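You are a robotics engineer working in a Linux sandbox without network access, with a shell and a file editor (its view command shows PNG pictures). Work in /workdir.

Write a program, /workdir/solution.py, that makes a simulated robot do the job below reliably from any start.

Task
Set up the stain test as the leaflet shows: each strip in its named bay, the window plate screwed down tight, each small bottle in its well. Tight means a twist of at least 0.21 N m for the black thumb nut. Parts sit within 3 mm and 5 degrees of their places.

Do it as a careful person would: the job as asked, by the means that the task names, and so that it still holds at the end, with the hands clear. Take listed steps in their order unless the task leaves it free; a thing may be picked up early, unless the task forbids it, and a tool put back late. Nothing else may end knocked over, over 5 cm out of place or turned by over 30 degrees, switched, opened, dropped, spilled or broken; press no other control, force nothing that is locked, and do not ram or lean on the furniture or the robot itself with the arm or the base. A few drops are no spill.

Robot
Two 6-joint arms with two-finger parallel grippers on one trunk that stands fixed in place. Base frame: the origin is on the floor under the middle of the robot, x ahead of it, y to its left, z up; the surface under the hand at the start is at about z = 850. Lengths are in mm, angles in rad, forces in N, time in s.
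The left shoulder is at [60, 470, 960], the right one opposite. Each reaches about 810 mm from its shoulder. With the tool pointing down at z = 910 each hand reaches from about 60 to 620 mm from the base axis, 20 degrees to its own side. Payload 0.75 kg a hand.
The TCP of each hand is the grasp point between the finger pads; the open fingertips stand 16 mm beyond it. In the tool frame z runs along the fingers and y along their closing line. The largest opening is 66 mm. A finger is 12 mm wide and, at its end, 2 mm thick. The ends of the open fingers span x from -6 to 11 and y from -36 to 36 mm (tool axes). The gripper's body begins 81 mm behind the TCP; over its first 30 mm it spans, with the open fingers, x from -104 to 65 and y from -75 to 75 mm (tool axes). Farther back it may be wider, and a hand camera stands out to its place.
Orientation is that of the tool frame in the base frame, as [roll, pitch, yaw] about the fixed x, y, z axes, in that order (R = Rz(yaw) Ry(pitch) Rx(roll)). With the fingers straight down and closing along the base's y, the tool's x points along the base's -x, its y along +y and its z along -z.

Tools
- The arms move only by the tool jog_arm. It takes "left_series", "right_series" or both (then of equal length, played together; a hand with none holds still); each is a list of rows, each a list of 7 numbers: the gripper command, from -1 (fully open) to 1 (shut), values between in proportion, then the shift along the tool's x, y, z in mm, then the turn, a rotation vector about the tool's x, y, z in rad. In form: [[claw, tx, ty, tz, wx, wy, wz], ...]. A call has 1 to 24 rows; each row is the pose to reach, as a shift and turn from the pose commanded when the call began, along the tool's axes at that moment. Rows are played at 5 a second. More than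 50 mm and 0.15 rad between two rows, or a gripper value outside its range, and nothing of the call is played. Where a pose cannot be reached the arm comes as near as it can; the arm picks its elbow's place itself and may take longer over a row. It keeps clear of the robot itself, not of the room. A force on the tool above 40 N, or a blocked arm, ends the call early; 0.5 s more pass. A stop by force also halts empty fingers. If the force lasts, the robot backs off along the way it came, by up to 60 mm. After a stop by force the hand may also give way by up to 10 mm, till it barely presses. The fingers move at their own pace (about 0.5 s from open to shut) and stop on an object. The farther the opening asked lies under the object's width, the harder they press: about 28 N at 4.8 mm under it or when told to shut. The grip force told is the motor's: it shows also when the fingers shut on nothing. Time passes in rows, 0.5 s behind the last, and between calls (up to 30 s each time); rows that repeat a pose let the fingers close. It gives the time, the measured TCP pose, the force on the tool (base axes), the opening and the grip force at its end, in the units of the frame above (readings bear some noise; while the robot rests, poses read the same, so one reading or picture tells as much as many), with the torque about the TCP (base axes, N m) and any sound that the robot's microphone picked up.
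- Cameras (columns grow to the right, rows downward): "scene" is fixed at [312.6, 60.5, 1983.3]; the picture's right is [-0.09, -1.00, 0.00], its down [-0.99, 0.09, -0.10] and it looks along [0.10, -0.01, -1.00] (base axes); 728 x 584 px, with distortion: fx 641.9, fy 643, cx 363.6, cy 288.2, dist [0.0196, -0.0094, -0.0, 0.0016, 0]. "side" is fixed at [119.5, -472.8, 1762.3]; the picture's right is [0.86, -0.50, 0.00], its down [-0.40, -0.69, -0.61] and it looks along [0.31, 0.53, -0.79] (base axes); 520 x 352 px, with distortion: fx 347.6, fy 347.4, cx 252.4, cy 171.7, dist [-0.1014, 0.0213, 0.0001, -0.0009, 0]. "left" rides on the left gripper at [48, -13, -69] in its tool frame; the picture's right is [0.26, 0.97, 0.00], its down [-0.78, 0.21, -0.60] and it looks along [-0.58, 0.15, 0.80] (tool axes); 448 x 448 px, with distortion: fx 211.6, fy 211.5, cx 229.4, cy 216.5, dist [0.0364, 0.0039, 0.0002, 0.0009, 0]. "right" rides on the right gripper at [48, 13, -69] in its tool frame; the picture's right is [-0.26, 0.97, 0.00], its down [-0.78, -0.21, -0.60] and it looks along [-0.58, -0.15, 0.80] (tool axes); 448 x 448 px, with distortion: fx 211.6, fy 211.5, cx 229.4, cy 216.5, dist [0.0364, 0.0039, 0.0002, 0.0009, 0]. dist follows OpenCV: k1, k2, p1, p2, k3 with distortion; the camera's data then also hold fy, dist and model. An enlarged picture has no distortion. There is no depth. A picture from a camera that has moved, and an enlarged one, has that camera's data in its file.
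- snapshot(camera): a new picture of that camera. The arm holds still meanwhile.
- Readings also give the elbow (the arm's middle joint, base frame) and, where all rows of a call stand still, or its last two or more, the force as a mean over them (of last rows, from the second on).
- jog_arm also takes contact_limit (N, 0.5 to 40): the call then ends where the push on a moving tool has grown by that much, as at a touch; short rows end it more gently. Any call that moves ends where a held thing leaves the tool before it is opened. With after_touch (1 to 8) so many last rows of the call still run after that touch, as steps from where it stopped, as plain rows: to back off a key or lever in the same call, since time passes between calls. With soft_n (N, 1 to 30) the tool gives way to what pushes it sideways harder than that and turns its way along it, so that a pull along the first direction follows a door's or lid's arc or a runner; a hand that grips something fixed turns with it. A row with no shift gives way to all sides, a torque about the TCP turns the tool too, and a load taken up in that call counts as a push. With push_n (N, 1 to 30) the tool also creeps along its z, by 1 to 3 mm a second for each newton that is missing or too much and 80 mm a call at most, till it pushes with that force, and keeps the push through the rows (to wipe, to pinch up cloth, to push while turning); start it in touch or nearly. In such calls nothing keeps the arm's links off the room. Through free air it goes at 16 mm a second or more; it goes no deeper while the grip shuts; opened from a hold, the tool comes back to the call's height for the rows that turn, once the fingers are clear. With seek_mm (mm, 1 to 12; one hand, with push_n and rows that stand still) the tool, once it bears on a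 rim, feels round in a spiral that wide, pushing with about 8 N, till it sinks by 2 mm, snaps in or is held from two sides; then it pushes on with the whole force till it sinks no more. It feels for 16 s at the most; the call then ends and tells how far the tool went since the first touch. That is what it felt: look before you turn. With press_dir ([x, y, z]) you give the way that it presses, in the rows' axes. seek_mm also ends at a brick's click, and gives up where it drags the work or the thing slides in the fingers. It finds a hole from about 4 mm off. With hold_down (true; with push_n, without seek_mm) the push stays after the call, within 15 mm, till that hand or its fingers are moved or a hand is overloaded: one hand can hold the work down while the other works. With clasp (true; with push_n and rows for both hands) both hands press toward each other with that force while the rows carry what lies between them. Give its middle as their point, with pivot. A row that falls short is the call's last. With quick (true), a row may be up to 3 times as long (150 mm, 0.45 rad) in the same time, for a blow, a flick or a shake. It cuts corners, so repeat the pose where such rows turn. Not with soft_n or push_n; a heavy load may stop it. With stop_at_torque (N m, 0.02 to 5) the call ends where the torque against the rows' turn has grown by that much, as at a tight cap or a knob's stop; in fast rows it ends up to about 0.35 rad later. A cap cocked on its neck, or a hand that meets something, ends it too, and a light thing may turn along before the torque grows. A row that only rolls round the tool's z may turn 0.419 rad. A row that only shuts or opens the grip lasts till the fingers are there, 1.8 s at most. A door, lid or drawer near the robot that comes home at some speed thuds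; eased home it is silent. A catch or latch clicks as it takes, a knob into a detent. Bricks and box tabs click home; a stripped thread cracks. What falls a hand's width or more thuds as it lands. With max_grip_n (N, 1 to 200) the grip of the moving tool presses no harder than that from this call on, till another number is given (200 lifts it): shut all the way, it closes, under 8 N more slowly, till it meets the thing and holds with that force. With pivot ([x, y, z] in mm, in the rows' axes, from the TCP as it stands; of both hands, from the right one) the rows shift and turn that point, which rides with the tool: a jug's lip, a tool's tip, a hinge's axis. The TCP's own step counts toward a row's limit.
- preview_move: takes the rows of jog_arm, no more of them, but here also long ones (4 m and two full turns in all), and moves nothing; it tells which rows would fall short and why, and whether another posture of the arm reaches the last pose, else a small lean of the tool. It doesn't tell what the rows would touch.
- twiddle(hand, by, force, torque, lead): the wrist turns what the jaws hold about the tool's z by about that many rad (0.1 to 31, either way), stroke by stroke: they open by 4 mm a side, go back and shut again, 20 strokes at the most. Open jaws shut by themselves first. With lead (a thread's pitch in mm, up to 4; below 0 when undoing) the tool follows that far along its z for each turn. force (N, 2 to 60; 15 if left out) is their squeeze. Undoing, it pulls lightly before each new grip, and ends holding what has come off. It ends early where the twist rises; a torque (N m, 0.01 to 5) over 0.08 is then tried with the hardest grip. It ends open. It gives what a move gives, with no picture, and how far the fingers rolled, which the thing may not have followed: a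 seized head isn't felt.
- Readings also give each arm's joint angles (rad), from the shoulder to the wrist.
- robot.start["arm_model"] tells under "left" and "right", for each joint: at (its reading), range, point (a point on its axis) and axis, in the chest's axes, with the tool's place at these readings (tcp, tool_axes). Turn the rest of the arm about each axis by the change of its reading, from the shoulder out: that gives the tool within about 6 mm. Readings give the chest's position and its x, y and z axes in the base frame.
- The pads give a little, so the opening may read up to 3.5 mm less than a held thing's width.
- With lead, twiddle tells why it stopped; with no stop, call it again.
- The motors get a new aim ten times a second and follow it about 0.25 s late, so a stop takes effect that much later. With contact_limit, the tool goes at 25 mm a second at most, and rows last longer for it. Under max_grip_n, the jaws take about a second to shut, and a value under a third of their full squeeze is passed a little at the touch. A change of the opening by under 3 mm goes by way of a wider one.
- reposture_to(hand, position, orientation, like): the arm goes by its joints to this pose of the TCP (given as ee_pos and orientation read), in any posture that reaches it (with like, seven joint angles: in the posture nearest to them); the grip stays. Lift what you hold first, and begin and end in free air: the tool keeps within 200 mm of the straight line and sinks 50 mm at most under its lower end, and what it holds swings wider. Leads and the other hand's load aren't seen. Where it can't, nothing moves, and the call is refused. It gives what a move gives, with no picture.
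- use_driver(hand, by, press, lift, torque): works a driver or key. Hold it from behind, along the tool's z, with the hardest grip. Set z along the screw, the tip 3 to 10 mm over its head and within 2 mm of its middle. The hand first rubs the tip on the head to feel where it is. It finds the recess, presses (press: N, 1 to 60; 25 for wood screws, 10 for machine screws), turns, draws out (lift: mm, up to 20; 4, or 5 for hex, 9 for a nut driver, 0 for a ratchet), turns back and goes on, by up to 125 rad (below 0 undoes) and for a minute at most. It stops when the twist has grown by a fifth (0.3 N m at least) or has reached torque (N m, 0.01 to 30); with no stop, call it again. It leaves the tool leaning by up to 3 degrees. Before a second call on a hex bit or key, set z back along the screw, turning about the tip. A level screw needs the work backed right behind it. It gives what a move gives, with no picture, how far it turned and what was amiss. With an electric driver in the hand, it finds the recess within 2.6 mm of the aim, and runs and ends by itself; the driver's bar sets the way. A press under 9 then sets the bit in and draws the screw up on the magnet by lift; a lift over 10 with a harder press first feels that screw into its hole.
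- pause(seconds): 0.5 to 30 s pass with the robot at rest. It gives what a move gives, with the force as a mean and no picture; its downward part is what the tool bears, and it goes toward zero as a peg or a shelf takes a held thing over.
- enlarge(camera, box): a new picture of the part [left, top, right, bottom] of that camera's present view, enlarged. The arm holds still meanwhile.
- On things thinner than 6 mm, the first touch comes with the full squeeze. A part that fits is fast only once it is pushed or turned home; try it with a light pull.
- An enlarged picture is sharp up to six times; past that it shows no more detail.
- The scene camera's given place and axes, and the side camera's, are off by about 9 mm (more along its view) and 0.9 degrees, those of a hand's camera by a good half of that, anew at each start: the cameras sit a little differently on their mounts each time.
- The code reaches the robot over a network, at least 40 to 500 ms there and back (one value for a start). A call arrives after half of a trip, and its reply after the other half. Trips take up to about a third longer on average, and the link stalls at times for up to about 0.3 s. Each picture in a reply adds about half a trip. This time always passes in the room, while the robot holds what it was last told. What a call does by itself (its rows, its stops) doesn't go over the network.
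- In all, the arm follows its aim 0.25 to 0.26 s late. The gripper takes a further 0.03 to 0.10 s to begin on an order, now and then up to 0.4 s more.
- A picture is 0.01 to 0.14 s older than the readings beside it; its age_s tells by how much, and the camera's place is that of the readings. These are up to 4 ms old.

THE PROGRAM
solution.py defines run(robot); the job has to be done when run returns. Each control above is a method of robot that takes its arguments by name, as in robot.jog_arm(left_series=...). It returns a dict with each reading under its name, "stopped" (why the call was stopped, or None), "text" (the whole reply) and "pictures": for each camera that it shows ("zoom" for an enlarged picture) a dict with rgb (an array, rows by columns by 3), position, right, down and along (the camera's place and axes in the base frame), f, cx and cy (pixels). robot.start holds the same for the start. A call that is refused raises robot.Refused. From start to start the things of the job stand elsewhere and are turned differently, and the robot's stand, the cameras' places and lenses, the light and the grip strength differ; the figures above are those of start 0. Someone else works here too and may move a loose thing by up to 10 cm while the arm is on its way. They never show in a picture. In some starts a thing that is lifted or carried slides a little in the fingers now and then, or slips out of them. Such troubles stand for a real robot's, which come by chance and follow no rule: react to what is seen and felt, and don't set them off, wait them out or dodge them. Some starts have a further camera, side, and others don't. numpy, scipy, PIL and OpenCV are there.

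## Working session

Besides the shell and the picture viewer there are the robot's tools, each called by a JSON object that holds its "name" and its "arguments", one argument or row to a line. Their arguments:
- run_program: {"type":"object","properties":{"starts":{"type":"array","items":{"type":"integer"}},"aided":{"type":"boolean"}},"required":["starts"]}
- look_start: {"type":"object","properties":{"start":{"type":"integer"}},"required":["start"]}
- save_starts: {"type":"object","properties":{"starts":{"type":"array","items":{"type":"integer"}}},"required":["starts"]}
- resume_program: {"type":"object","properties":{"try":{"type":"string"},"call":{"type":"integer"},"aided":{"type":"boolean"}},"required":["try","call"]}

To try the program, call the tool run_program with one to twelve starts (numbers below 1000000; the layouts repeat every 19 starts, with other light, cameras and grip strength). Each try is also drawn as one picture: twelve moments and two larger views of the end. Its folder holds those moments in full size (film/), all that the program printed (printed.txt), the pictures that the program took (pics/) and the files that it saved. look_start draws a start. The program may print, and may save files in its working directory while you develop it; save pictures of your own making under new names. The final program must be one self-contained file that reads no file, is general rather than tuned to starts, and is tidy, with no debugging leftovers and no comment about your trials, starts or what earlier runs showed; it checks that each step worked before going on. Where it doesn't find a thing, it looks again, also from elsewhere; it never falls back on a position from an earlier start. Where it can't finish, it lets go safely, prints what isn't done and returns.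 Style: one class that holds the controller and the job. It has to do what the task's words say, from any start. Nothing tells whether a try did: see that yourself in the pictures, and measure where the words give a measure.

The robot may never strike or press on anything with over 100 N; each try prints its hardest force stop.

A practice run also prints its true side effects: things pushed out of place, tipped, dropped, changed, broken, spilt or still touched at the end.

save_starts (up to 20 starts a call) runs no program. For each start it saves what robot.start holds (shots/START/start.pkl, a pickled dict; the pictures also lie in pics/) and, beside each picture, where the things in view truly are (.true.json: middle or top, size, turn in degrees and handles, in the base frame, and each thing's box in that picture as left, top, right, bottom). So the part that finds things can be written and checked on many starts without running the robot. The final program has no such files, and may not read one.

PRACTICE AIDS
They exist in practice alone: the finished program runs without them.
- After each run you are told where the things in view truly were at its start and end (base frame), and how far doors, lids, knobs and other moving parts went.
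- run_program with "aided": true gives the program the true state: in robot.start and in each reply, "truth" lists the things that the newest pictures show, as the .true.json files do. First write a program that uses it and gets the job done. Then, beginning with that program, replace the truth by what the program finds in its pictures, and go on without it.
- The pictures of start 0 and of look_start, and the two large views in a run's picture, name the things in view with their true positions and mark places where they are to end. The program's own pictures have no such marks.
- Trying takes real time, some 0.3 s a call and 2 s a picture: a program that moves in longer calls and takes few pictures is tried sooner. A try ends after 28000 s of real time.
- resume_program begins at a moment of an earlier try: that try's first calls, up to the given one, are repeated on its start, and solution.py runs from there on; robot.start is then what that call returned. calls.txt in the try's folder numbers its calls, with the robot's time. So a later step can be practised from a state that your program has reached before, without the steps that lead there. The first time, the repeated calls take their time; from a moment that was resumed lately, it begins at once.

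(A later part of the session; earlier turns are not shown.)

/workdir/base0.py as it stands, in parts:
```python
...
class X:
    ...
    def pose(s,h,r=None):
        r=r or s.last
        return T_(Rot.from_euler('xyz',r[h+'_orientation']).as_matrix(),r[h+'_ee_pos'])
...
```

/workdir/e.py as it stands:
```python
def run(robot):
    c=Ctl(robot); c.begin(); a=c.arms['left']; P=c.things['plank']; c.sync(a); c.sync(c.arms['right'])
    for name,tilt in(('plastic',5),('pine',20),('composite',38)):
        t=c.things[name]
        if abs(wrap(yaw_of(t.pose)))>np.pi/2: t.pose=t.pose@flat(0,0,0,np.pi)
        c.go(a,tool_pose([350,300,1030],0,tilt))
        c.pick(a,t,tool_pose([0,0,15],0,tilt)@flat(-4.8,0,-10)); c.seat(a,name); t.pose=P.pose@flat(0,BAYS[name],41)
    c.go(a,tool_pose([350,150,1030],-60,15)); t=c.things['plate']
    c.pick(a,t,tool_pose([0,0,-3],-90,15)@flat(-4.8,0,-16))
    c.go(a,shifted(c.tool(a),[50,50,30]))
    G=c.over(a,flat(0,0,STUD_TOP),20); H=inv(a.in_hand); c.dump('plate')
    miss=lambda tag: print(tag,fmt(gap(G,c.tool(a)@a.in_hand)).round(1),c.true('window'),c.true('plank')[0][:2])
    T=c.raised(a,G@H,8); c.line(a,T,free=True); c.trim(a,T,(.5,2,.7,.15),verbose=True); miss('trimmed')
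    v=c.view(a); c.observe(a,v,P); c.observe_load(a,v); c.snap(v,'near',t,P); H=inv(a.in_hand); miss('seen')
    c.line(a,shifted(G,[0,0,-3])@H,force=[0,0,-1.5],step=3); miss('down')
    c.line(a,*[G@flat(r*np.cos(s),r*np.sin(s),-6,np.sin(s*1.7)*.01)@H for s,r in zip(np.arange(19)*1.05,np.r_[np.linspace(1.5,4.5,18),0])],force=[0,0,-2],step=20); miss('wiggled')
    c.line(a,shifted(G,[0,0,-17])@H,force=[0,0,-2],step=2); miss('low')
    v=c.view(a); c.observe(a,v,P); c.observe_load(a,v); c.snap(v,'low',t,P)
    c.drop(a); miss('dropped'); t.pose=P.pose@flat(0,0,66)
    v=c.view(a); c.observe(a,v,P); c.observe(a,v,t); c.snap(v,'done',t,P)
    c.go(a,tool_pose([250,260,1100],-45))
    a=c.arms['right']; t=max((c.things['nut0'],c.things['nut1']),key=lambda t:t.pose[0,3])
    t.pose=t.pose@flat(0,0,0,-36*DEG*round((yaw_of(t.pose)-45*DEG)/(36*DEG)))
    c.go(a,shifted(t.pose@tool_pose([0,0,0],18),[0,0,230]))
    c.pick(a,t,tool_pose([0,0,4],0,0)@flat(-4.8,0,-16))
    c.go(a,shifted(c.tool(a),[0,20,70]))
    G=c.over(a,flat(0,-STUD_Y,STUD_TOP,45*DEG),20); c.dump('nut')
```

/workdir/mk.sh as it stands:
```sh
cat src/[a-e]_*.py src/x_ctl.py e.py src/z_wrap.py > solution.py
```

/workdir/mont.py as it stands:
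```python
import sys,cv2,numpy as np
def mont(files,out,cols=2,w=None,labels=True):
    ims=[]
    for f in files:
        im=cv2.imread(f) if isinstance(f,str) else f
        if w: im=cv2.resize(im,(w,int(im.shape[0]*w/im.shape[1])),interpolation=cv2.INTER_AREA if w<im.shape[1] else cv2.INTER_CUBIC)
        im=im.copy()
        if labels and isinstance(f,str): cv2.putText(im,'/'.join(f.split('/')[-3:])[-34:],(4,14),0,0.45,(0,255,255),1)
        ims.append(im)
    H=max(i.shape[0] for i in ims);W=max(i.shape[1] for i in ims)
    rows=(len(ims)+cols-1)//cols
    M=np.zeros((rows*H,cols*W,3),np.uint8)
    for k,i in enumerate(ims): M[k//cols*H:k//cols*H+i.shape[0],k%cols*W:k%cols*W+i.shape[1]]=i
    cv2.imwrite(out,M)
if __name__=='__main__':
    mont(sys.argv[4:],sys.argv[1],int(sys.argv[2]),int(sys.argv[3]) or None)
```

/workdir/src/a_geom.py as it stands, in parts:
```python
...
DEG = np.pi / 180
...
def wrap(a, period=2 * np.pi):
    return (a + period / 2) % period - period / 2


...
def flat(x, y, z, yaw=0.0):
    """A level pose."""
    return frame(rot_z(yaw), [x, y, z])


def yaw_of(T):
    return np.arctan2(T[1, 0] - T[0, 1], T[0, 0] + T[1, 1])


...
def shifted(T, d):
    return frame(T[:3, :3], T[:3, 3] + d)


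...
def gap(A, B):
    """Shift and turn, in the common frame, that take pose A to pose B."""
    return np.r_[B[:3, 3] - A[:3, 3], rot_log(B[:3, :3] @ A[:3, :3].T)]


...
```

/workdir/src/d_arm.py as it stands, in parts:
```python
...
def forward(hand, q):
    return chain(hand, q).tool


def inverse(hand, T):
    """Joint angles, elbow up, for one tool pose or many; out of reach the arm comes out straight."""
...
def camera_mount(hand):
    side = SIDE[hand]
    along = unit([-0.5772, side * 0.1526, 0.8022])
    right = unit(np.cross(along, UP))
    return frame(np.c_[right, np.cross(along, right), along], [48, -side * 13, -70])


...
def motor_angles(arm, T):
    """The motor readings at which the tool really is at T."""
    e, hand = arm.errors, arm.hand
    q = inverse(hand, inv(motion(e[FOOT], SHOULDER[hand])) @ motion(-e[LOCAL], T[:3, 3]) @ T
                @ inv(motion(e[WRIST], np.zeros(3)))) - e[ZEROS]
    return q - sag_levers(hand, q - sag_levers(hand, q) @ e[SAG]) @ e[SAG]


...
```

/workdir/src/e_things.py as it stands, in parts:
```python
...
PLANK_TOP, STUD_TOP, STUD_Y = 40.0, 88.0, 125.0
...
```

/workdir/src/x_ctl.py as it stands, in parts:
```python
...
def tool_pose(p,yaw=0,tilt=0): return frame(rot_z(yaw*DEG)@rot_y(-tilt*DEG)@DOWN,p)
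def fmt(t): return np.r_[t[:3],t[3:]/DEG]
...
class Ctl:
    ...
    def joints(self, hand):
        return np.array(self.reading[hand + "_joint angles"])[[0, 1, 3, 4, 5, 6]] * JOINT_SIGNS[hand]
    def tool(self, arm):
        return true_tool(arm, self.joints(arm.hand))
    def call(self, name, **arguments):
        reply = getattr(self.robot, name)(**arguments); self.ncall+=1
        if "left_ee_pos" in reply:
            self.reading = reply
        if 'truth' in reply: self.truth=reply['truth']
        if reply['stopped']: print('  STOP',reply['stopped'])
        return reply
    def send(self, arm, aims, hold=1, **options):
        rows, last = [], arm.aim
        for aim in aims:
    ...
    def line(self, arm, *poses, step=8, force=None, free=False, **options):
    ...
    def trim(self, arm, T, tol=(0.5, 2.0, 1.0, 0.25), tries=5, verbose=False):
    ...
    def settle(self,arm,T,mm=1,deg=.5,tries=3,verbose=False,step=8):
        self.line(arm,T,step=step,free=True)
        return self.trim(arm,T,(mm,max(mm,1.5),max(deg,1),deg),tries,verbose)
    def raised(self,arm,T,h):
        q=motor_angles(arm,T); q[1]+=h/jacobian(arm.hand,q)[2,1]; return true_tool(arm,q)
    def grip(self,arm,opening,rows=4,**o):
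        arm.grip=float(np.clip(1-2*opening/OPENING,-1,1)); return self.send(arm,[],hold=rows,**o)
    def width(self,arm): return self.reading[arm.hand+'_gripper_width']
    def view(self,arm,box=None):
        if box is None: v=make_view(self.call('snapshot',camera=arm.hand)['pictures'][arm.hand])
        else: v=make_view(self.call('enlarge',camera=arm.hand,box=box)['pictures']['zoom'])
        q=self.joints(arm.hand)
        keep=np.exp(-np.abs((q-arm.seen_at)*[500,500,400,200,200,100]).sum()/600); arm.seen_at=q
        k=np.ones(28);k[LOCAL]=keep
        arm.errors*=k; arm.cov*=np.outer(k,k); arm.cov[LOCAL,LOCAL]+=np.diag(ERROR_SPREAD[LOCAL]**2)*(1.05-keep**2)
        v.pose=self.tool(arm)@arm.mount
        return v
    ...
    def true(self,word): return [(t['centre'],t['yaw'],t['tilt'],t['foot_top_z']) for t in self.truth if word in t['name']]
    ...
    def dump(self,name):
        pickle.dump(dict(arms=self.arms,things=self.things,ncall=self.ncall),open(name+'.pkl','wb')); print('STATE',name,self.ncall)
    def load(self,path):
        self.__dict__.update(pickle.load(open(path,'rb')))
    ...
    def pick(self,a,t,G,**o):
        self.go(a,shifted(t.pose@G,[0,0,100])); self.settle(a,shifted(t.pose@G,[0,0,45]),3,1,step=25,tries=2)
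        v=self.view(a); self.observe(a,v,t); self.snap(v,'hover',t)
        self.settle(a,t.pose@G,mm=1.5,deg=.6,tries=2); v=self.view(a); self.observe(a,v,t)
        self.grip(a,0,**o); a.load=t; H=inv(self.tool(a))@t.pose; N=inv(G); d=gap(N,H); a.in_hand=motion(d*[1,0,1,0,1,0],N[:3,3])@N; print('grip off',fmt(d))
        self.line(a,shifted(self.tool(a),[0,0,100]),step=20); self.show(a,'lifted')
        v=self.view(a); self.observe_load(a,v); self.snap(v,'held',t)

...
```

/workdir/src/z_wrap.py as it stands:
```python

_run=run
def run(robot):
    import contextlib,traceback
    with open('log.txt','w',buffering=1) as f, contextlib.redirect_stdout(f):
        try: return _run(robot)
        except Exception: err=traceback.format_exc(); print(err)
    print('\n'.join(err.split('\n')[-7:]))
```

```bash
cd /workdir && python3 - <<'E'
s=open('src/x_ctl.py').read()
s=s.replace('''        q=self.joints(arm.hand)
        keep=''','''        q=self.joints(arm.hand)
        off=norm(v.pose[:3,3]-(forward(arm.hand,q)@camera_mount(arm.hand))[:3,3])
        if off>2: print('  moving',off); self.call('pause',seconds=.6); return self.view(arm,box)
        keep=''')
s=s.replace("        if reply['stopped']: print('  STOP',reply['stopped'])","""        if reply['stopped']: print('  STOP',reply['stopped'])
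        x=[l for l in reply['text'].split('\\n') if not l.startswith(('left_','right_','chest','time','taken')) and 'joints allow' not in l]
        if x: print('   | #%d'%self.ncall,' | '.join(x)[:300])""")
open('src/x_ctl.py','w').write(s)
s=open('e.py').read()
s=s.replace(",('composite',38)","").replace("""c.pick(a,t,tool_pose([0,0,4],0,0)@flat(-4.8,0,-16))""","""c.pick(a,t,tool_pose([0,0,5],0,10)@flat(-4.8,0,-16))""")
s+='''    H=inv(a.in_hand)
    miss=lambda tag: print(tag,fmt(gap(G,c.tool(a)@a.in_hand)).round(1),[t for t in c.true('nut') if t[0][2]>900],c.reading['right_force'],c.reading['right_moment'])
    T=c.raised(a,G@H,8); c.line(a,T,free=True); c.trim(a,T,(.4,2,.7,1),verbose=True); miss('trimmed')
    c.line(a,shifted(G,[0,0,-3])@H,force=[0,0,-1.5],step=3); miss('down'); c.view(a,[110,100,350,340])
    c.line(a,*[G@flat(r*np.cos(s),r*np.sin(s),-4,0)@H for s,r in zip(np.arange(19)*1.05,np.r_[np.linspace(1.5,4.5,18),0])],force=[0,0,-2],step=20); miss('wiggled')
    c.line(a,shifted(G,[0,0,-6])@H,force=[0,0,-5],step=2); miss('pressed'); c.view(a); c.dump('on')
'''
open('e.py','w').write(s)
E
sh mk.sh
```

```text
(no output)
```

{"name": "run_program", "arguments": {
  "starts": [12],
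  "aided": true
}}

```text
start 12: the program ran to its end; ended at 200 s after 109 calls; force stops 0; side effects: stain nut0 is still touched; picture: runs/012_start12/film.png
truly, at the start (base frame, mm): plastic test strip middle [317.0, 462.0, 862.0], turned -77.0 degrees; pine test strip middle [558.0, 422.0, 862.0], turned -105.0 degrees; composite test strip middle [319.0, 331.0, 862.0], turned -78.0 degrees; window plate middle [310.0, -19.0, 868.0], turned -92.0 degrees; small ketchup bottle middle [322.0, -210.0, 920.0], turned 148.0 degrees; small mustard bottle middle [378.0, -329.0, 920.0], turned 96.0 degrees; black thumb nut middle [424.0, -258.0, 859.0], turned -75.0 degrees; black thumb nut middle [291.0, -297.0, 859.0], turned -50.0 degrees; plate rest middle [310.0, -19.0, 857.0], turned -92.0 degrees; stain test plank middle [460.0, 40.0, 894.0], turned -90.0 degrees; stain test leaflet middle [653.0, 13.0, 983.0], turned -92.0 degrees
truly, at the end (base frame, mm): plastic test strip middle [461.0, 115.0, 903.0], turned -90.0 degrees; pine test strip middle [461.0, 40.0, 903.0], turned -90.0 degrees; composite test strip middle [319.0, 331.0, 862.0], turned -78.0 degrees; window plate middle [460.0, 40.0, 920.0], turned -90.0 degrees; small ketchup bottle middle [322.0, -210.0, 920.0], turned 148.0 degrees; small mustard bottle middle [378.0, -329.0, 920.0], turned 96.0 degrees; black thumb nut middle [460.0, -85.0, 940.0], turned -63.0 degrees; black thumb nut middle [291.0, -297.0, 859.0], turned -50.0 degrees; stain test plank middle [460.0, 40.0, 894.0], turned -90.0 degrees; plate rest middle [309.0, -19.0, 857.0], turned -92.0 degrees; stain test leaflet middle [653.0, 13.0, 983.0], turned -92.0 degrees
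```

```bash
cd /workdir && cut -c1-250 runs/012_*/log.txt | sed 's/ sd \[.*//' | grep -v 'see\|load\|grip off'; rm -f v/a.png; python3 mont.py v/a.png 4 400 $(ls runs/012_*/d*.png | tail -2) $(ls runs/012_*/pics/*.png | tail -2)
```

```text
mount left [-5.99 -6.66  5.54  0.21  0.17  0.13] 0.92
mount right [-1.28  0.71 -1.07 -0.25  0.01 -0.4 ] 0.86
lifted #26 t50 tcp [317.61 459.02 974.66] F [1.8, -0.1, -8.8] M [0.09, -0.27, -0.03] w 49.1 25.3 lead [  6. -29. -13.   1.  -1.   8.]
plastic miss [-0.49  1.    0.68  0.01  0.27 -0.13] [([459.0, 115.0, 906.0], -90.0, 4, [891.0, 922.0])]
[([460.0, 115.0, 903.0], -90.0, 0, [891.0, 916.0])]
lifted #47 t92 tcp [557.08 421.27 973.66] F [1.3, 0.5, -8.1] M [-0.04, -0.25, 0.01] w 49.4 25.3 lead [  4. -43. -18.  -0.   5.   1.]
pine miss [-0.44 -0.21 -0.91 -0.47  0.2  -0.28] [([460.0, 40.0, 904.0], -90.0, 1, [891.0, 916.0])]
[([460.0, 40.0, 903.0], -90.0, 0, [891.0, 916.0])]
lifted #67 t130 tcp [308.77 -16.29 968.51] F [1.7, -0.7, -9.9] M [-0.27, -0.05, 0.01] w 49.7 24.1 lead [ -1. -58. -13.  -1.  -6.   3.]
STATE plate 73
   trim [ 0.43 -0.61  2.1  -0.19 -0.3  -0.19] lead [  4. -68.  11.  -5. -15.   7.] [  1. -49.   7.  -4. -13.   5.]
   trim [ 0.25 -1.07  1.2  -0.    0.1  -0.15] lead [  4. -59.  -3.  -7.  -5.   6.] [  1. -49.   6.  -4.  -6.   5.]
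   trim [ 0.49 -0.78  0.56  0.16  0.17  0.05] lead [  4. -57.  -5.  -5.  -8.   4.] [  1. -49.   4.  -4.  -7.   4.]
   trim [-0.33 -0.53 -0.84  0.36  0.29 -0.  ] lead [  3. -57.  -1.  -4. -11.   4.] [  1. -49.   4.  -4.  -8.   4.]
   trim [-0.92 -0.01 -1.    0.51  0.49  0.07] lead [ -2. -57.  -1.  -4.  -7.   2.] [  0. -49.   4.  -4.  -8.   4.]
   trim [-0.62 -0.27 -1.5   0.47  0.46  0.14] lead [ -3. -56.  -1.  -4.  -6.  -1.] [ -0. -49.   4.  -4.  -8.   1.]
trimmed [ 0.9 -0.   9.5 -1.  -1.  -0.1] [([461.0, 40.0, 953.0], -90.0, 1, [947.0, 960.0])] ([460.0, 40.0, 894.0], -90.0)
down [-1.   2.5 -1.6  0.2 -0.3 -0.2] [([458.0, 42.0, 942.0], -90.0, 0, [938.0, 947.0])] ([460.0, 40.0, 894.0], -90.0)
wiggled [ -0.9   0.2 -19.4   1.    0.4   0.1] [([459.0, 41.0, 924.0], -90.0, 2, [915.0, 933.0])] ([460.0, 40.0, 894.0], -90.0)
low [  0.1   0.7 -19.8   0.2  -0.    0.1] [([459.0, 41.0, 924.0], -90.0, 2, [915.0, 933.0])] ([460.0, 40.0, 894.0], -90.0)
dropped [-1.6 -0.  38.4  0.9 -0.9  0.1] [([460.0, 40.0, 920.0], -90.0, 0, [916.0, 924.0])] ([460.0, 40.0, 894.0], -90.0)
lifted #96 t180 tcp [ 424.5  -256.8   971.56] F [-0.6, -0.5, -7.9] M [0.23, -0.18, 0.0] w 29.5 25.4 lead [  1. -37. -13.  -1.   2.   3.]
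STATE nut 102
   trim [ 0.79 -0.86 -0.03  0.14  0.04 -0.06] lead [ -4. -48.   2.   4.  -8.  -2.] [ -1. -29.  -4.   1.  -6.   0.]
   trim [ 0.02 -0.04 -0.04  0.14  0.04  0.05] lead [ -4. -48.   2.   4.  -8.  -2.] [ -1. -29.  -4.   1.  -6.   0.]
trimmed [ 0.1  0.2  8.1  0.4 -0.7 -0. ] [([460.0, -85.0, 956.0], -63.0, 2, [946.0, 965.0])] [11.7, 11.7, 1.4] [-0.21, 0.2, -0.02]
down [ 0.3  0.8 -6.7 -0.2  0.2  0. ] [([460.0, -85.0, 940.0], -63.0, 0, [931.0, 949.0])] [-3.4, -3.5, 3.5] [-0.17, 0.01, -0.04]
   | #106 1.89 times; it has an f, cx and cy of its own
wiggled [ 0.1  0.2 -8.1 -0.3  0.6  0. ] [([460.0, -85.0, 940.0], -63.0, 0, [931.0, 949.0])] [4.3, 2.6, 10.5] [-0.05, 0.28, 0.05]
pressed [ 0.3  0.4 -6.7 -0.1  0.4  0. ] [([460.0, -85.0, 940.0], -63.0, 0, [931.0, 949.0])] [8.2, 7.9, 19.5] [-0.25, 0.21, -0.01]
STATE on 109
```

View /workdir/v/a.png

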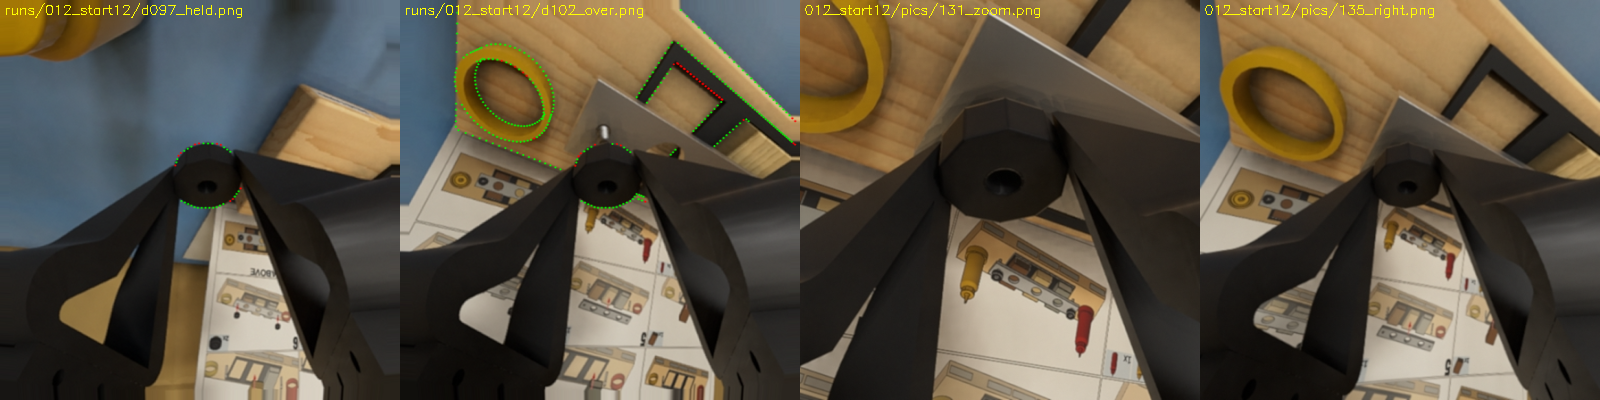

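```bash
cd /workdir && cp runs/012_start12/on.pkl on.pkl && cat > e.py <<'E'
def run(robot):
    c=Ctl(robot); c.load('/workdir/on.pkl'); a=c.arms['right']; P=c.things['plank']; t=a.load
    S=P.pose@flat(0,-STUD_Y,81,45*DEG); Hh=tool_pose([0,0,5],0,10)@flat(-4.8,0,-16)
    nut=lambda: [t for t in c.true('nut') if t[0][2]>900][0]
    def st(tag):
        q=c.joints('right');print(tag,'yaw %.1f'%(yaw_of(inv(S)@c.tool(a)@inv(Hh))/DEG),(inv(S)@c.tool(a)@inv(Hh))[:3,3].round(1),nut(),c.reading.get('right_mean force',c.reading['right_force']),c.reading['right_moment'],c.width(a),(1000*(inverse('right',a.aim)-q)).round())
    at=lambda yaw,z=0: S@flat(0,0,z,yaw*DEG)@Hh
    print([motor_angles(a,at(y)) for y in(36,0,-36)])
    c.line(a,at(0),force=[0,0,-1]); c.grip(a,42); c.view(a); st('open')
    for k in range(40):
        z=nut()[3][0]-931
        c.line(a,*[at(y,z) for y in (-18,0,18,36)][2*(k==0):],step=27,free=True,hold=0); c.trim(a,at(36,z),(1.5,2,2,2),tries=2)
        c.grip(a,0,rows=3); y0=nut()[1]
        if k<3: st('shut')
        r=c.line(a,*[at(y,z) for y in (18,0,-18,-36)],step=20,force=[0,0,-1.5],hold=2,stop_at_torque=.1); st('turn%d %d'%(k,wrap(nut()[1]-y0,360)))
        if r['stopped']: break
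        c.grip(a,42,rows=2)
    c.dump('snug'); c.view(a)
E
sh mk.sh
```

```text
(no output)
```

{"name": "resume_program", "arguments": {
  "try": "012_start12",
  "call": 109,
  "aided": true
}}

```text
start 12: the program ran to its end; ended at 211 s after 7 calls; force stops 0; side effects: stain nut0 is still touched; picture: runs/013_start12/film.png
truly, at the start (base frame, mm): plastic test strip middle [317.0, 462.0, 862.0], turned -77.0 degrees; pine test strip middle [558.0, 422.0, 862.0], turned -105.0 degrees; composite test strip middle [319.0, 331.0, 862.0], turned -78.0 degrees; window plate middle [310.0, -19.0, 868.0], turned -92.0 degrees; small ketchup bottle middle [322.0, -210.0, 920.0], turned 148.0 degrees; small mustard bottle middle [378.0, -329.0, 920.0], turned 96.0 degrees; black thumb nut middle [424.0, -258.0, 859.0], turned -75.0 degrees; black thumb nut middle [291.0, -297.0, 859.0], turned -50.0 degrees; plate rest middle [310.0, -19.0, 857.0], turned -92.0 degrees; stain test plank middle [460.0, 40.0, 894.0], turned -90.0 degrees; stain test leaflet middle [653.0, 13.0, 983.0], turned -92.0 degrees
truly, at the end (base frame, mm): plastic test strip middle [459.0, 115.0, 906.0], turned -90.0 degrees; pine test strip middle [460.0, 40.0, 903.0], turned -90.0 degrees; composite test strip middle [319.0, 331.0, 862.0], turned -78.0 degrees; window plate middle [460.0, 40.0, 921.0], turned -90.0 degrees; small ketchup bottle middle [322.0, -210.0, 920.0], turned 148.0 degrees; small mustard bottle middle [378.0, -329.0, 920.0], turned 96.0 degrees; black thumb nut middle [460.0, -85.0, 940.0], turned -133.0 degrees; black thumb nut middle [291.0, -297.0, 859.0], turned -50.0 degrees; stain test plank middle [460.0, 40.0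, 894.0], turned -90.0 degrees; plate rest middle [309.0, -19.0, 857.0], turned -92.0 degrees; stain test leaflet middle [653.0, 13.0, 983.0], turned -92.0 degrees
```

```bash
cd /workdir && cut -c1-250 runs/013_*/log.txt
```

```text
[array([ 0.72,  0.68,  0.91,  0.1 ,  1.46, -0.81]), array([ 0.76,  0.65,  0.97, -0.01,  1.39, -0.14]), array([ 0.8 ,  0.67,  0.92, -0.12,  1.44,  0.53])]
open yaw 0.2 [-0.4  0.8 -2.7] ([460.0, -85.0, 940.0], -62.0, 0, [931.0, 949.0]) [-8.36, -8.14, -1.23] [-0.07, 0.15, -0.04] 41.6 [  1.  -7. -11.  -2.  -1.   4.]
shut yaw 35.9 [ 0.2 -0.2 -0.1] ([460.0, -85.0, 940.0], -62.0, 0, [931.0, 949.0]) [-11.23, -9.17, -0.99] [0.15, -0.12, -0.05] 29.6 [ -2.  -5. -18.  -0.   5.   0.]
  STOP stopped in row 17 (right hand): the torque grew by the amount asked; the commanded pose is now the measured one
   | #115 stopped in row 17 (right hand): the torque grew by the amount asked; the commanded pose is now the measured one
turn0 -71 yaw -35.4 [ 0.1  1.1 -1.2] ([460.0, -85.0, 940.0], -133.0, 0, [931.0, 949.0]) [11.6, 12.3, 8.4] [-0.16, 0.22, -0.07] 29.6 [-0.  0. -0.  0.  0. -0.]
STATE snug 115
```

```bash
cd /workdir && sed -i 's/stop_at_torque=.1)/stop_at_torque=.25)/' e.py && cat >> e.py <<'E'
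    y=yaw_of(inv(S)@c.tool(a)@inv(Hh))/DEG
    c.grip(a,42,rows=2); k=round((36-y)/36); c.settle(a,at(y+36*k,z),1.5,2,step=25); c.grip(a,0); y=y+36*k; st('regrip')
    for d in np.arange(2,72,2):
        r=c.line(a,at(y-d,z),force=[0,0,-1],hold=2); st('fine %d'%d)
        if r['stopped']: break
E
sh mk.sh
```

```text
(no output)
```

{"name": "resume_program", "arguments": {
  "try": "012_start12",
  "call": 109,
  "aided": true
}}

```text
start 12: the program ran to its end; ended at 712 s after 203 calls; force stops 0; side effects: stain nut0 is still touched; picture: runs/014_start12/film.png
truly, at the start (base frame, mm): plastic test strip middle [317.0, 462.0, 862.0], turned -77.0 degrees; pine test strip middle [558.0, 422.0, 862.0], turned -105.0 degrees; composite test strip middle [319.0, 331.0, 862.0], turned -78.0 degrees; window plate middle [310.0, -19.0, 868.0], turned -92.0 degrees; small ketchup bottle middle [322.0, -210.0, 920.0], turned 148.0 degrees; small mustard bottle middle [378.0, -329.0, 920.0], turned 96.0 degrees; black thumb nut middle [424.0, -258.0, 859.0], turned -75.0 degrees; black thumb nut middle [291.0, -297.0, 859.0], turned -50.0 degrees; plate rest middle [310.0, -19.0, 857.0], turned -92.0 degrees; stain test plank middle [460.0, 40.0, 894.0], turned -90.0 degrees; stain test leaflet middle [653.0, 13.0, 983.0], turned -92.0 degrees
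truly, at the end (base frame, mm): plastic test strip middle [460.0, 114.0, 903.0], turned -90.0 degrees; pine test strip middle [460.0, 39.0, 903.0], turned -90.0 degrees; composite test strip middle [319.0, 331.0, 862.0], turned -78.0 degrees; window plate middle [460.0, 38.0, 921.0], turned -90.0 degrees; small ketchup bottle middle [322.0, -210.0, 920.0], turned 148.0 degrees; small mustard bottle middle [378.0, -329.0, 920.0], turned 96.0 degrees; black thumb nut middle [460.0, -86.0, 930.0], turned -133.0 degrees; black thumb nut middle [291.0, -297.0, 859.0], turned -50.0 degrees; stain test plank middle [460.0, 39.0, 894.0], turned -90.0 degrees; plate rest middle [309.0, -19.0, 857.0], turned -92.0 degrees; stain test leaflet middle [653.0, 13.0, 983.0], turned -92.0 degrees
```

```bash
cd /workdir && cut -c1-250 runs/014_*/log.txt | sed 's/\[460.0, -85.0, //; s/\.0,/,/g'
```

```text
[array([ 0.72,  0.68,  0.91,  0.1 ,  1.46, -0.81]), array([ 0.76,  0.65,  0.97, -0.01,  1.39, -0.14]), array([ 0.8 ,  0.67,  0.92, -0.12,  1.44,  0.53])]
open yaw 0.2 [-0.4  0.8 -3.3] (940.0], -62, 0, [931, 949.0]) [-5.18, -5.09, 0.43] [-0.19, 0.3, -0.01] 41.4 [  1.  -7. -13.  -2.   1.   4.]
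shut yaw 36.0 [ 0.4  0.3 -0. ] (940.0], -62, 0, [931, 949.0]) [-2.83, -1.05, 3.34] [-0.39, -0.02, -0.05] 29.6 [ -4.  -8. -12.   3.   0.  -2.]
turn0 -72 yaw -35.6 [ 0.3  0.5 -1.3] (940.0], -134, 0, [931, 949.0]) [-10.5, -12.05, -0.04] [0.34, -0.15, 0.11] 29.6 [ 3. -5. -4. -1. -2.  6.]
shut yaw 35.9 [ 1.   0.2 -0. ] (940.0], -134, 0, [931, 949.0]) [-6.98, -6.07, 0.68] [-0.07, 0.22, 0.02] 29.9 [ -2.  -9. -11.   1.   4.  -5.]
turn1 -71 yaw -35.7 [ 1.2 -0.7  0. ] (940.0], 155, 0, [931, 949.0]) [-11.22, -12.05, -0.17] [0.42, -0.31, 0.07] 29.9 [ 5. -4. -2. -3.  4.  4.]
shut yaw 36.3 [ 0.2 -0.6  0.3] (940.0], 155, 0, [931, 949.0]) [-4.45, -3.43, 3.57] [-0.38, -0.09, -0.01] 29.9 [ -3. -13.  -2.   3.  -4.  -2.]
turn2 -72 yaw -35.7 [-0.   0.9 -0.3] (940.0], 83, 0, [931, 949.0]) [-4.2, -5.14, 4.2] [0.15, 0.25, 0.06] 29.9 [ 2. -1. -6. -4.  2.  2.]
turn3 -72 yaw -35.6 [-0.3  0.9 -1.4] (939.0], 11, 0, [930, 948.0]) [-13.17, -14.18, 0.29] [0.5, -0.24, 0.1] 29.7 [ 2. -6. -3. -4. -4.  6.]
turn4 -73 yaw -35.8 [-0.3  0.5 -1.7] (939.0], -62, 0, [930, 948.0]) [-12.18, -13.29, 0.24] [0.34, -0.13, 0.07] 29.6 [ 3. -4. -4. -2. -2.  4.]
turn5 -71 yaw -35.8 [-0.3  0.9 -2.3] (939.0], -133, 0, [930, 948.0]) [-11.03, -12.66, 0.07] [0.26, 0, 0.12] 29.5 [ 2. -2. -9.  0.  4.  1.]
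turn6 -72 yaw -35.6 [ 0.3  1.3 -2.5] (939.0], 154, 0, [930, 948.0]) [-12.78, -13.26, 0.04] [0.36, -0.17, 0.07] 29.6 [ 2. -7.  0. -4. -3.  5.]
turn7 -72 yaw -35.9 [-0.7  1.6 -0.8] (938.0], 82, 0, [929, 947.0]) [-13.52, -14.81, 0.41] [0.5, -0.12, 0.11] 29.6 [ 1. -2. -2. -2. -7.  1.]
turn8 -72 yaw -35.6 [ 0.3  0.5 -2.9] (938.0], 10, 0, [929, 947.0]) [-12.29, -12.95, 0.16] [0.36, -0.09, 0.08] 29.8 [  2.  -0. -12.  -3.   7.   4.]
turn9 -72 yaw -35.6 [-0.   0.4 -2.4] (938.0], -62, 0, [929, 947.0]) [-14.34, -15.79, 0.56] [0.38, -0.19, 0.09] 29.7 [ 5. -6.  4. -4. -9.  9.]
turn10 -72 yaw -35.6 [ 0.3 -0.  -4. ] (938.0], -134, 0, [929, 947.0]) [-4.93, -5.63, 4.14] [0.42, -0.1, 0.08] 29.8 [ 4. -9.  2. -3. -5.  7.]
turn11 -72 yaw -35.3 [ 0.1  0.  -2.7] (937.0], 154, 0, [928, 946.0]) [-12.19, -12.47, 0.14] [0.29, -0.19, 0.1] 29.7 [  4.  -0. -10.  -3.   6.  12.]
turn12 -72 yaw -35.5 [ 0.1  0.5 -3.8] (937.0], 82, 0, [928, 946.0]) [-11.99, -12.59, 0.11] [0.19, -0.13, 0.09] 29.4 [ 3. -1. -9. -5.  6.  7.]
turn13 -72 yaw -35.7 [ 0.7  0.5 -3.7] (937.0], 10, 0, [928, 946.0]) [-6.51, -7.52, 1.72] [0.13, 0.03, 0.01] 29.7 [ 2. -4. -5. -2.  8.  4.]
turn14 -72 yaw -35.9 [-0.9  1.3 -4.1] (937.0], -62, 0, [928, 946.0]) [-15.51, -15.89, -0.09] [0.5, -0.02, 0.1] 29.5 [ 2. -7. -3. -6. -6.  4.]
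turn15 -71 yaw -35.7 [ 0.1  0.1 -3. ] (936.0], -134, 0, [927, 945.0]) [-11.03, -12.66, 0.34] [0.34, -0.16, 0.09] 29.5 [ 3. -1. -8. -0.  5.  5.]
turn16 -72 yaw -35.8 [ 0.5 -0.2 -3.1] (936.0], 154, 0, [927, 945.0]) [-11.74, -12.97, 0.17] [0.54, -0.25, 0.11] 29.7 [ 4. -3. -0. -1. -0.  4.]
turn17 -72 yaw -35.8 [-0.5  0.9 -5.7] ([460, -86, 936.0], 82, 0, [927, 945.0]) [-12.9, -14.29, -0.03] [0.53, -0.1, 0.07] 29.7 [ 4. -9.  2. -3. -8.  5.]
turn18 -72 yaw -35.8 [ 0.1  0.5 -4.4] ([460, -86, 936.0], 10, 0, [927, 945.0]) [-13.32, -14.11, 0.72] [0.32, -0.2, 0.05] 29.5 [ 4. -1. -5. -1. -1.  6.]
turn19 -71 yaw -35.5 [ 0.6  0.  -5.4] ([460, -86, 935.0], -62, 0, [926, 944.0]) [-10.84, -12.77, -0.03] [0.46, -0.07, 0.08] 29.9 [ 5. -3. -8. -1.  6.  9.]
turn20 -72 yaw -35.6 [ 1.4 -0.6 -4.4] ([460, -86, 935.0], -134, 0, [926, 944.0]) [-8.22, -9.63, 1.05] [0.35, -0.37, 0.1] 29.7 [ 4. -2. -2.  1.  5.  7.]
turn21 -72 yaw -35.6 [ 0.4 -0.6 -6.2] ([460, -86, 935.0], 154, 0, [926, 944.0]) [-10.98, -12.19, -0.15] [0.17, -0.07, 0.04] 29.8 [  5.   1. -14.  -0.  13.   7.]
turn22 -72 yaw -35.5 [-0.1 -0.7 -5.8] ([460, -86, 935.0], 82, 0, [926, 944.0]) [-6.65, -7.91, 1.08] [0.14, 0.04, 0.05] 29.8 [ 4. -4. -4. -1. -0.  9.]
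turn23 -72 yaw -35.5 [ 0.   0.9 -5.5] ([460, -86, 934.0], 10, 0, [925, 943.0]) [-6.9, -8.19, 3.7] [0.26, 0.06, 0.07] 29.5 [ 1. -2. -7. -1.  1.  5.]
turn24 -72 yaw -35.8 [ 1.  -0.8 -6.4] ([460, -86, 934.0], -62, 0, [925, 943.0]) [-9.25, -11.35, 0.4] [0.49, -0.24, 0.05] 29.5 [ 6. -3. -5. -3.  7.  5.]
turn25 -72 yaw -36.1 [-1.  -0.2 -7.1] ([460, -86, 934.0], -134, 0, [925, 943.0]) [-12.96, -14.06, 0.2] [0.55, -0.09, 0.05] 29.9 [  4.  -1. -10.  -3.  -1.   0.]
turn26 -71 yaw -35.7 [ 1.1 -0.6 -6.7] ([460, -86, 934.0], 154, 0, [925, 943.0]) [0.87, -0.57, 6.0] [0.08, 0.28, 0.03] 29.5 [ 4. -3. -6. -0.  6.  3.]
turn27 -72 yaw -35.9 [-0.4 -0.7 -6.8] ([460, -86, 933.0], 82, 0, [924, 942.0]) [-13.1, -14.87, 0.04] [0.52, -0.18, 0.06] 29.5 [  5.  -9.   4.  -2. -12.   3.]
turn28 -72 yaw -35.4 [ 0.2 -0.7 -8. ] ([460, -86, 933.0], 10, 0, [924, 942.0]) [-11.19, -12.2, 0.14] [-0.04, -0.19, 0.08] 29.8 [ 5. -6. -3. -3. -1. 11.]
turn29 -72 yaw -35.6 [ 0.4 -0.6 -7.7] ([460, -86, 933.0], -62, 0, [924, 942.0]) [-11.3, -13.08, 0.05] [0.34, -0.16, 0.12] 29.9 [ 4. -3. -8.  2.  6.  6.]
turn30 -72 yaw -35.9 [-0.1 -0.2 -7.5] ([460, -86, 933.0], -134, 0, [924, 942.0]) [-10.68, -12.39, 0.76] [0.02, 0.23, 0.04] 29.8 [ 3. -6. -0.  0. -5.  3.]
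turn31 -71 yaw -35.6 [ 0.1 -0.2 -7.5] ([460, -86, 932.0], 154, 0, [923, 941.0]) [-11.89, -14.17, 0.06] [0.47, -0.08, 0.06] 29.8 [ 4. -3. -5.  0.  0.  6.]
turn32 -72 yaw -35.6 [ 0.  -0.7 -8.7] ([460, -86, 932.0], 82, 0, [923, 941.0]) [-5.8, -7.46, 2.85] [0.07, 0.06, 0.07] 29.6 [ 6. -8.  3. -1. -6.  8.]
turn33 -72 yaw -35.7 [ 0.7 -0.6 -8.4] ([460, -86, 932.0], 10, 0, [923, 941.0]) [-11.74, -12.7, -0.32] [0.5, -0.25, 0.12] 29.6 [ 6. -5. -1. -3.  2.  6.]
turn34 -72 yaw -35.5 [-0.1 -1.1 -8.4] ([460, -86, 932.0], -62, 0, [923, 941.0]) [-11.38, -12.87, 0.03] [0.36, -0.14, 0.1] 29.7 [  5.   2. -11.   0.   5.   9.]
turn35 -72 yaw -35.7 [-0.2 -0.7 -8.6] ([460, -86, 931.0], -134, 0, [922, 940.0]) [-13.3, -14.42, -0.09] [0.58, -0.16, 0.08] 29.8 [  7.  -6.   4.  -2. -10.   8.]
turn36 -72 yaw -36.0 [  0.1  -1.1 -10.6] ([460, -86, 931.0], 154, 0, [922, 940.0]) [-11.85, -13.85, -0.07] [0.62, -0.18, 0.08] 29.8 [ 6. -7. -1. -0. -5.  5.]
turn37 -72 yaw -35.8 [ 0.9 -1.3 -8.9] ([460, -86, 931.0], 81, 0, [922, 940.0]) [-10.53, -12.82, 0.08] [0.49, -0.19, 0.1] 29.5 [ 7. -5.  3. -1. -2.  6.]
turn38 -72 yaw -35.6 [ -0.   -1.1 -10.6] ([460, -86, 931.0], 9, 0, [922, 940.0]) [-10.87, -12.22, 0.4] [0.31, 0.01, 0.13] 29.7 [ 6. -2. -7. -1.  4. 10.]
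turn39 -72 yaw -36.2 [ -0.6   0.1 -10.3] ([460, -86, 930.0], -63, 0, [921, 939.0]) [-10.9, -13.16, 0.36] [0.44, 0.01, 0.11] 29.8 [ 5. -4. -5. -1. -4. -2.]
STATE snug 273
regrip yaw 36.1 [ -0.    0.3 -10.3] ([460, -86, 930.0], -63, 0, [921, 939.0]) [-13.66, -11.88, -0.43] [0.23, -0.11, -0.01] 29.6 [ -2. -10. -12.   4.   3.  -0.]
fine 2 yaw 34.2 [ 0.3 -0.1 -9.2] ([460, -86, 930.0], -65, 0, [921, 939.0]) [0.83, -0.23, 9.01] [-0.03, 0.16, 0.09] 29.6 [ 3. -7.  5. -2. -6.  5.]
fine 4 yaw 32.4 [ 0.2  0.5 -9.3] ([460, -86, 930.0], -67, 0, [921, 939.0]) [0.64, -0.68, 8.37] [0.09, 0.03, 0.03] 29.6 [  3. -10.  12.  -4. -12.   6.]
fine 6 yaw 30.3 [ 0.3  0.2 -9.4] ([460, -86, 930.0], -69, 0, [921, 939.0]) [2.61, 1.49, 10.74] [0, 0.13, 0.1] 29.6 [  3. -14.  17.  -2. -18.   4.]
fine 8 yaw 28.0 [ 0.5  0.4 -9.5] ([460, -86, 930.0], -71, 0, [921, 939.0]) [5.52, 4.25, 13.15] [0.28, -0.02, 0.04] 29.6 [ 2. -8.  6. -2. -5.  1.]
fine 10 yaw 26.3 [ 0.3 -0.2 -9.6] ([460, -86, 930.0], -73, 0, [921, 939.0]) [-2.54, -3.6, 6.12] [0.18, 0.06, 0.03] 29.6 [  3. -11.  11.  -2. -11.   5.]
fine 12 yaw 24.4 [ 0.2 -0.  -9.7] ([460, -86, 930.0], -75, 0, [921, 939.0]) [-1.91, -2.15, 7.1] [0.17, 0.13, 0.08] 29.6 [  3. -13.  16.  -2. -16.   7.]
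fine 14 yaw 22.4 [ 0.1  0.2 -9.8] ([460, -86, 930.0], -77, 0, [921, 939.0]) [0.74, -0.2, 9.04] [0.01, 0.17, 0.05] 29.6 [  3. -16.  20.  -3. -21.   7.]
fine 16 yaw 20.5 [ 0.3  0.5 -9.8] ([460, -86, 930.0], -79, 0, [921, 939.0]) [9.2, 7.83, 13.58] [-0.4, 0.1, 0.05] 29.6 [  3. -13.  16.  -4. -16.   9.]
fine 18 yaw 17.9 [ 0.2 -0.5 -9.7] ([460, -86, 930.0], -81, 0, [921, 939.0]) [11.59, 9.03, 13.82] [-0.19, 0.47, 0.07] 29.6 [  4. -11.  12.  -2. -13.  -0.]
fine 20 yaw 16.2 [ 0.1 -0.5 -9.8] ([460, -86, 930.0], -83, 0, [921, 939.0]) [7.51, 6.02, 12.74] [-0.06, 0.32, 0.04] 29.6 [  4. -12.  14.  -2. -15.   5.]
fine 22 yaw 14.1 [ 0.5  0.4 -9.9] ([460, -86, 930.0], -85, 0, [921, 939.0]) [8.14, 6.22, 13.16] [0.02, 0.29, 0.03] 29.6 [  2. -14.  17.  -1. -16.   1.]
fine 24 yaw 12.1 [ 0.4  0.  -9.7] ([460, -86, 930.0], -87, 0, [921, 939.0]) [5.59, 3.82, 11.65] [0.04, 0.19, 0.08] 29.6 [  3. -14.  17.  -2. -16.   3.]
fine 26 yaw 10.2 [  0.3  -0.2 -10.4] ([460, -86, 930.0], -89, 0, [921, 939.0]) [4.76, 3.55, 10.06] [0.07, 0.18, 0.07] 29.6 [  3. -15.  17.  -2. -17.   6.]
fine 28 yaw 8.4 [ 0.1 -0.7 -9.4] ([460, -86, 930.0], -90, 0, [921, 939.0]) [9.09, 7.98, 13.43] [-0.38, 0.2, 0.07] 29.6 [  6. -12.  15.  -5. -16.  12.]
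fine 30 yaw 5.8 [ 0.5 -0.7 -9.4] ([460, -86, 930.0], -93, 0, [921, 939.0]) [3.59, 1.74, 9.61] [0.12, 0.36, 0.06] 29.6 [  5. -13.  17.  -2. -16.  -0.]
fine 32 yaw 4.1 [ 0.5 -0.6 -9.2] ([460, -86, 930.0], -95, 0, [921, 939.0]) [8.09, 5.99, 12.23] [0.1, 0.32, 0.04] 29.6 [  5. -11.  13.  -4. -13.   5.]
fine 34 yaw 2.0 [  0.  -0. -10.] ([460, -86, 930.0], -97, 0, [921, 939.0]) [5.77, 3.66, 9.87] [0.08, 0.35, 0.06] 29.6 [  3. -12.  12.  -1. -14.   1.]
fine 36 yaw -0.2 [ 0.4 -0.8 -9.9] ([460, -86, 930.0], -99, 0, [921, 939.0]) [5.65, 3.27, 9.84] [0.1, 0.27, 0.03] 29.6 [  4. -12.  13.  -0. -13.  -0.]
fine 38 yaw -2.1 [ 0.6 -1.1 -9.7] ([460, -86, 930.0], -101, 0, [921, 939.0]) [4.71, 2.98, 10.18] [0.28, 0.24, 0.06] 29.6 [  5. -10.  10.   0.  -9.   2.]
fine 40 yaw -4.3 [  0.4  -0.1 -10.3] ([460, -86, 930.0], -103, 0, [921, 939.0]) [4.57, 2.41, 9.56] [0.22, 0.33, 0.07] 29.6 [  3. -10.   8.   1.  -8.  -4.]
fine 42 yaw -6.1 [ 0.5 -0.5 -9.2] ([460, -86, 930.0], -105, 0, [921, 939.0]) [3.65, 1.76, 8.79] [0.16, 0.37, 0.06] 29.6 [ 4. -8.  8. -1. -8.  1.]
fine 44 yaw -7.9 [ 0.  -0.7 -9.9] ([460, -86, 930.0], -107, 0, [921, 939.0]) [3.75, 1.4, 9.78] [0.29, 0.22, 0.05] 29.6 [ 4. -8.  5. -0. -7.  4.]
fine 46 yaw -10.0 [ 0.  -0.9 -9.8] ([460, -86, 930.0], -109, 0, [921, 939.0]) [2.98, 1.59, 8.31] [0.15, 0.32, -0.02] 29.6 [ 4. -7.  4.  0. -6.  3.]
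fine 48 yaw -12.2 [ 0.1 -0.5 -9.8] ([460, -86, 930.0], -111, 0, [921, 939.0]) [0.96, -0.83, 5.61] [0.09, 0.43, 0.0] 29.6 [ 4. -6.  3.  1. -4. -1.]
fine 50 yaw -13.8 [ 0.9 -0.4 -9. ] ([460, -86, 930.0], -113, 0, [921, 939.0]) [-9.83, -10.69, -0.13] [0.44, -0.33, 0.08] 29.6 [ 4. -7.  7. -1. -5.  7.]
fine 52 yaw -16.2 [ 0.4 -1.  -9.6] ([460, -86, 930.0], -115, 0, [921, 939.0]) [1.49, 0.03, 7.78] [0.31, 0.1, 0.04] 29.6 [ 4. -6.  3.  2. -3. -0.]
fine 54 yaw -17.8 [ 0.3 -0.8 -9.9] ([460, -86, 930.0], -117, 0, [921, 939.0]) [-9.73, -10.84, 0.03] [0.29, -0.3, 0.08] 29.6 [ 4. -7.  4.  1. -2.  7.]
fine 56 yaw -19.9 [ 0.5 -1.4 -9.7] ([460, -86, 930.0], -119, 0, [921, 939.0]) [-10.16, -11.34, 0.04] [0.43, -0.36, 0.08] 29.6 [ 5. -7.  5.  1. -2.  5.]
fine 58 yaw -21.9 [  0.2  -0.5 -10.5] ([460, -86, 930.0], -121, 0, [921, 939.0]) [-9.96, -11.62, 0.15] [0.41, -0.38, 0.06] 29.6 [ 3. -9.  5.  2. -4.  3.]
fine 60 yaw -23.8 [  0.2  -1.  -10.4] ([460, -86, 930.0], -123, 0, [921, 939.0]) [-2.72, -4.61, 5.24] [0.47, -0.33, 0.06] 29.6 [ 5. -9.  5. -1. -5.  8.]
fine 62 yaw -25.8 [ 0.4 -1.2 -9.8] ([460, -86, 930.0], -124, 0, [921, 939.0]) [5.47, 3.78, 10.6] [-0.37, 0.38, 0.01] 29.6 [ 5. -4. -1.  0.  1.  8.]
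fine 64 yaw -28.0 [  0.4  -1.4 -10.1] ([460, -86, 930.0], -127, 0, [921, 939.0]) [0.19, -2.03, 6.34] [-0.18, 0.46, 0.0] 29.6 [ 6. -9.  2. -2. -3.  6.]
fine 66 yaw -29.8 [  0.5  -0.7 -10. ] ([460, -86, 930.0], -129, 0, [921, 939.0]) [-1.73, -4.16, 5.09] [0.2, 0.14, 0.06] 29.6 [ 4. -7.  3.  1. -2.  6.]
fine 68 yaw -31.7 [  0.2  -0.3 -10. ] ([460, -86, 930.0], -131, 0, [921, 939.0]) [-1.4, -3.16, 3.94] [-0.05, 0.12, 0.07] 29.6 [ 4. -4. -7. -1.  5.  7.]
fine 70 yaw -33.9 [  0.5  -0.7 -10.3] ([460, -86, 930.0], -133, 0, [921, 939.0]) [-11.93, -14.02, -0.05] [0.28, -0.26, 0.09] 29.6 [  5.  -5. -11.  -1.   5.   5.]
```

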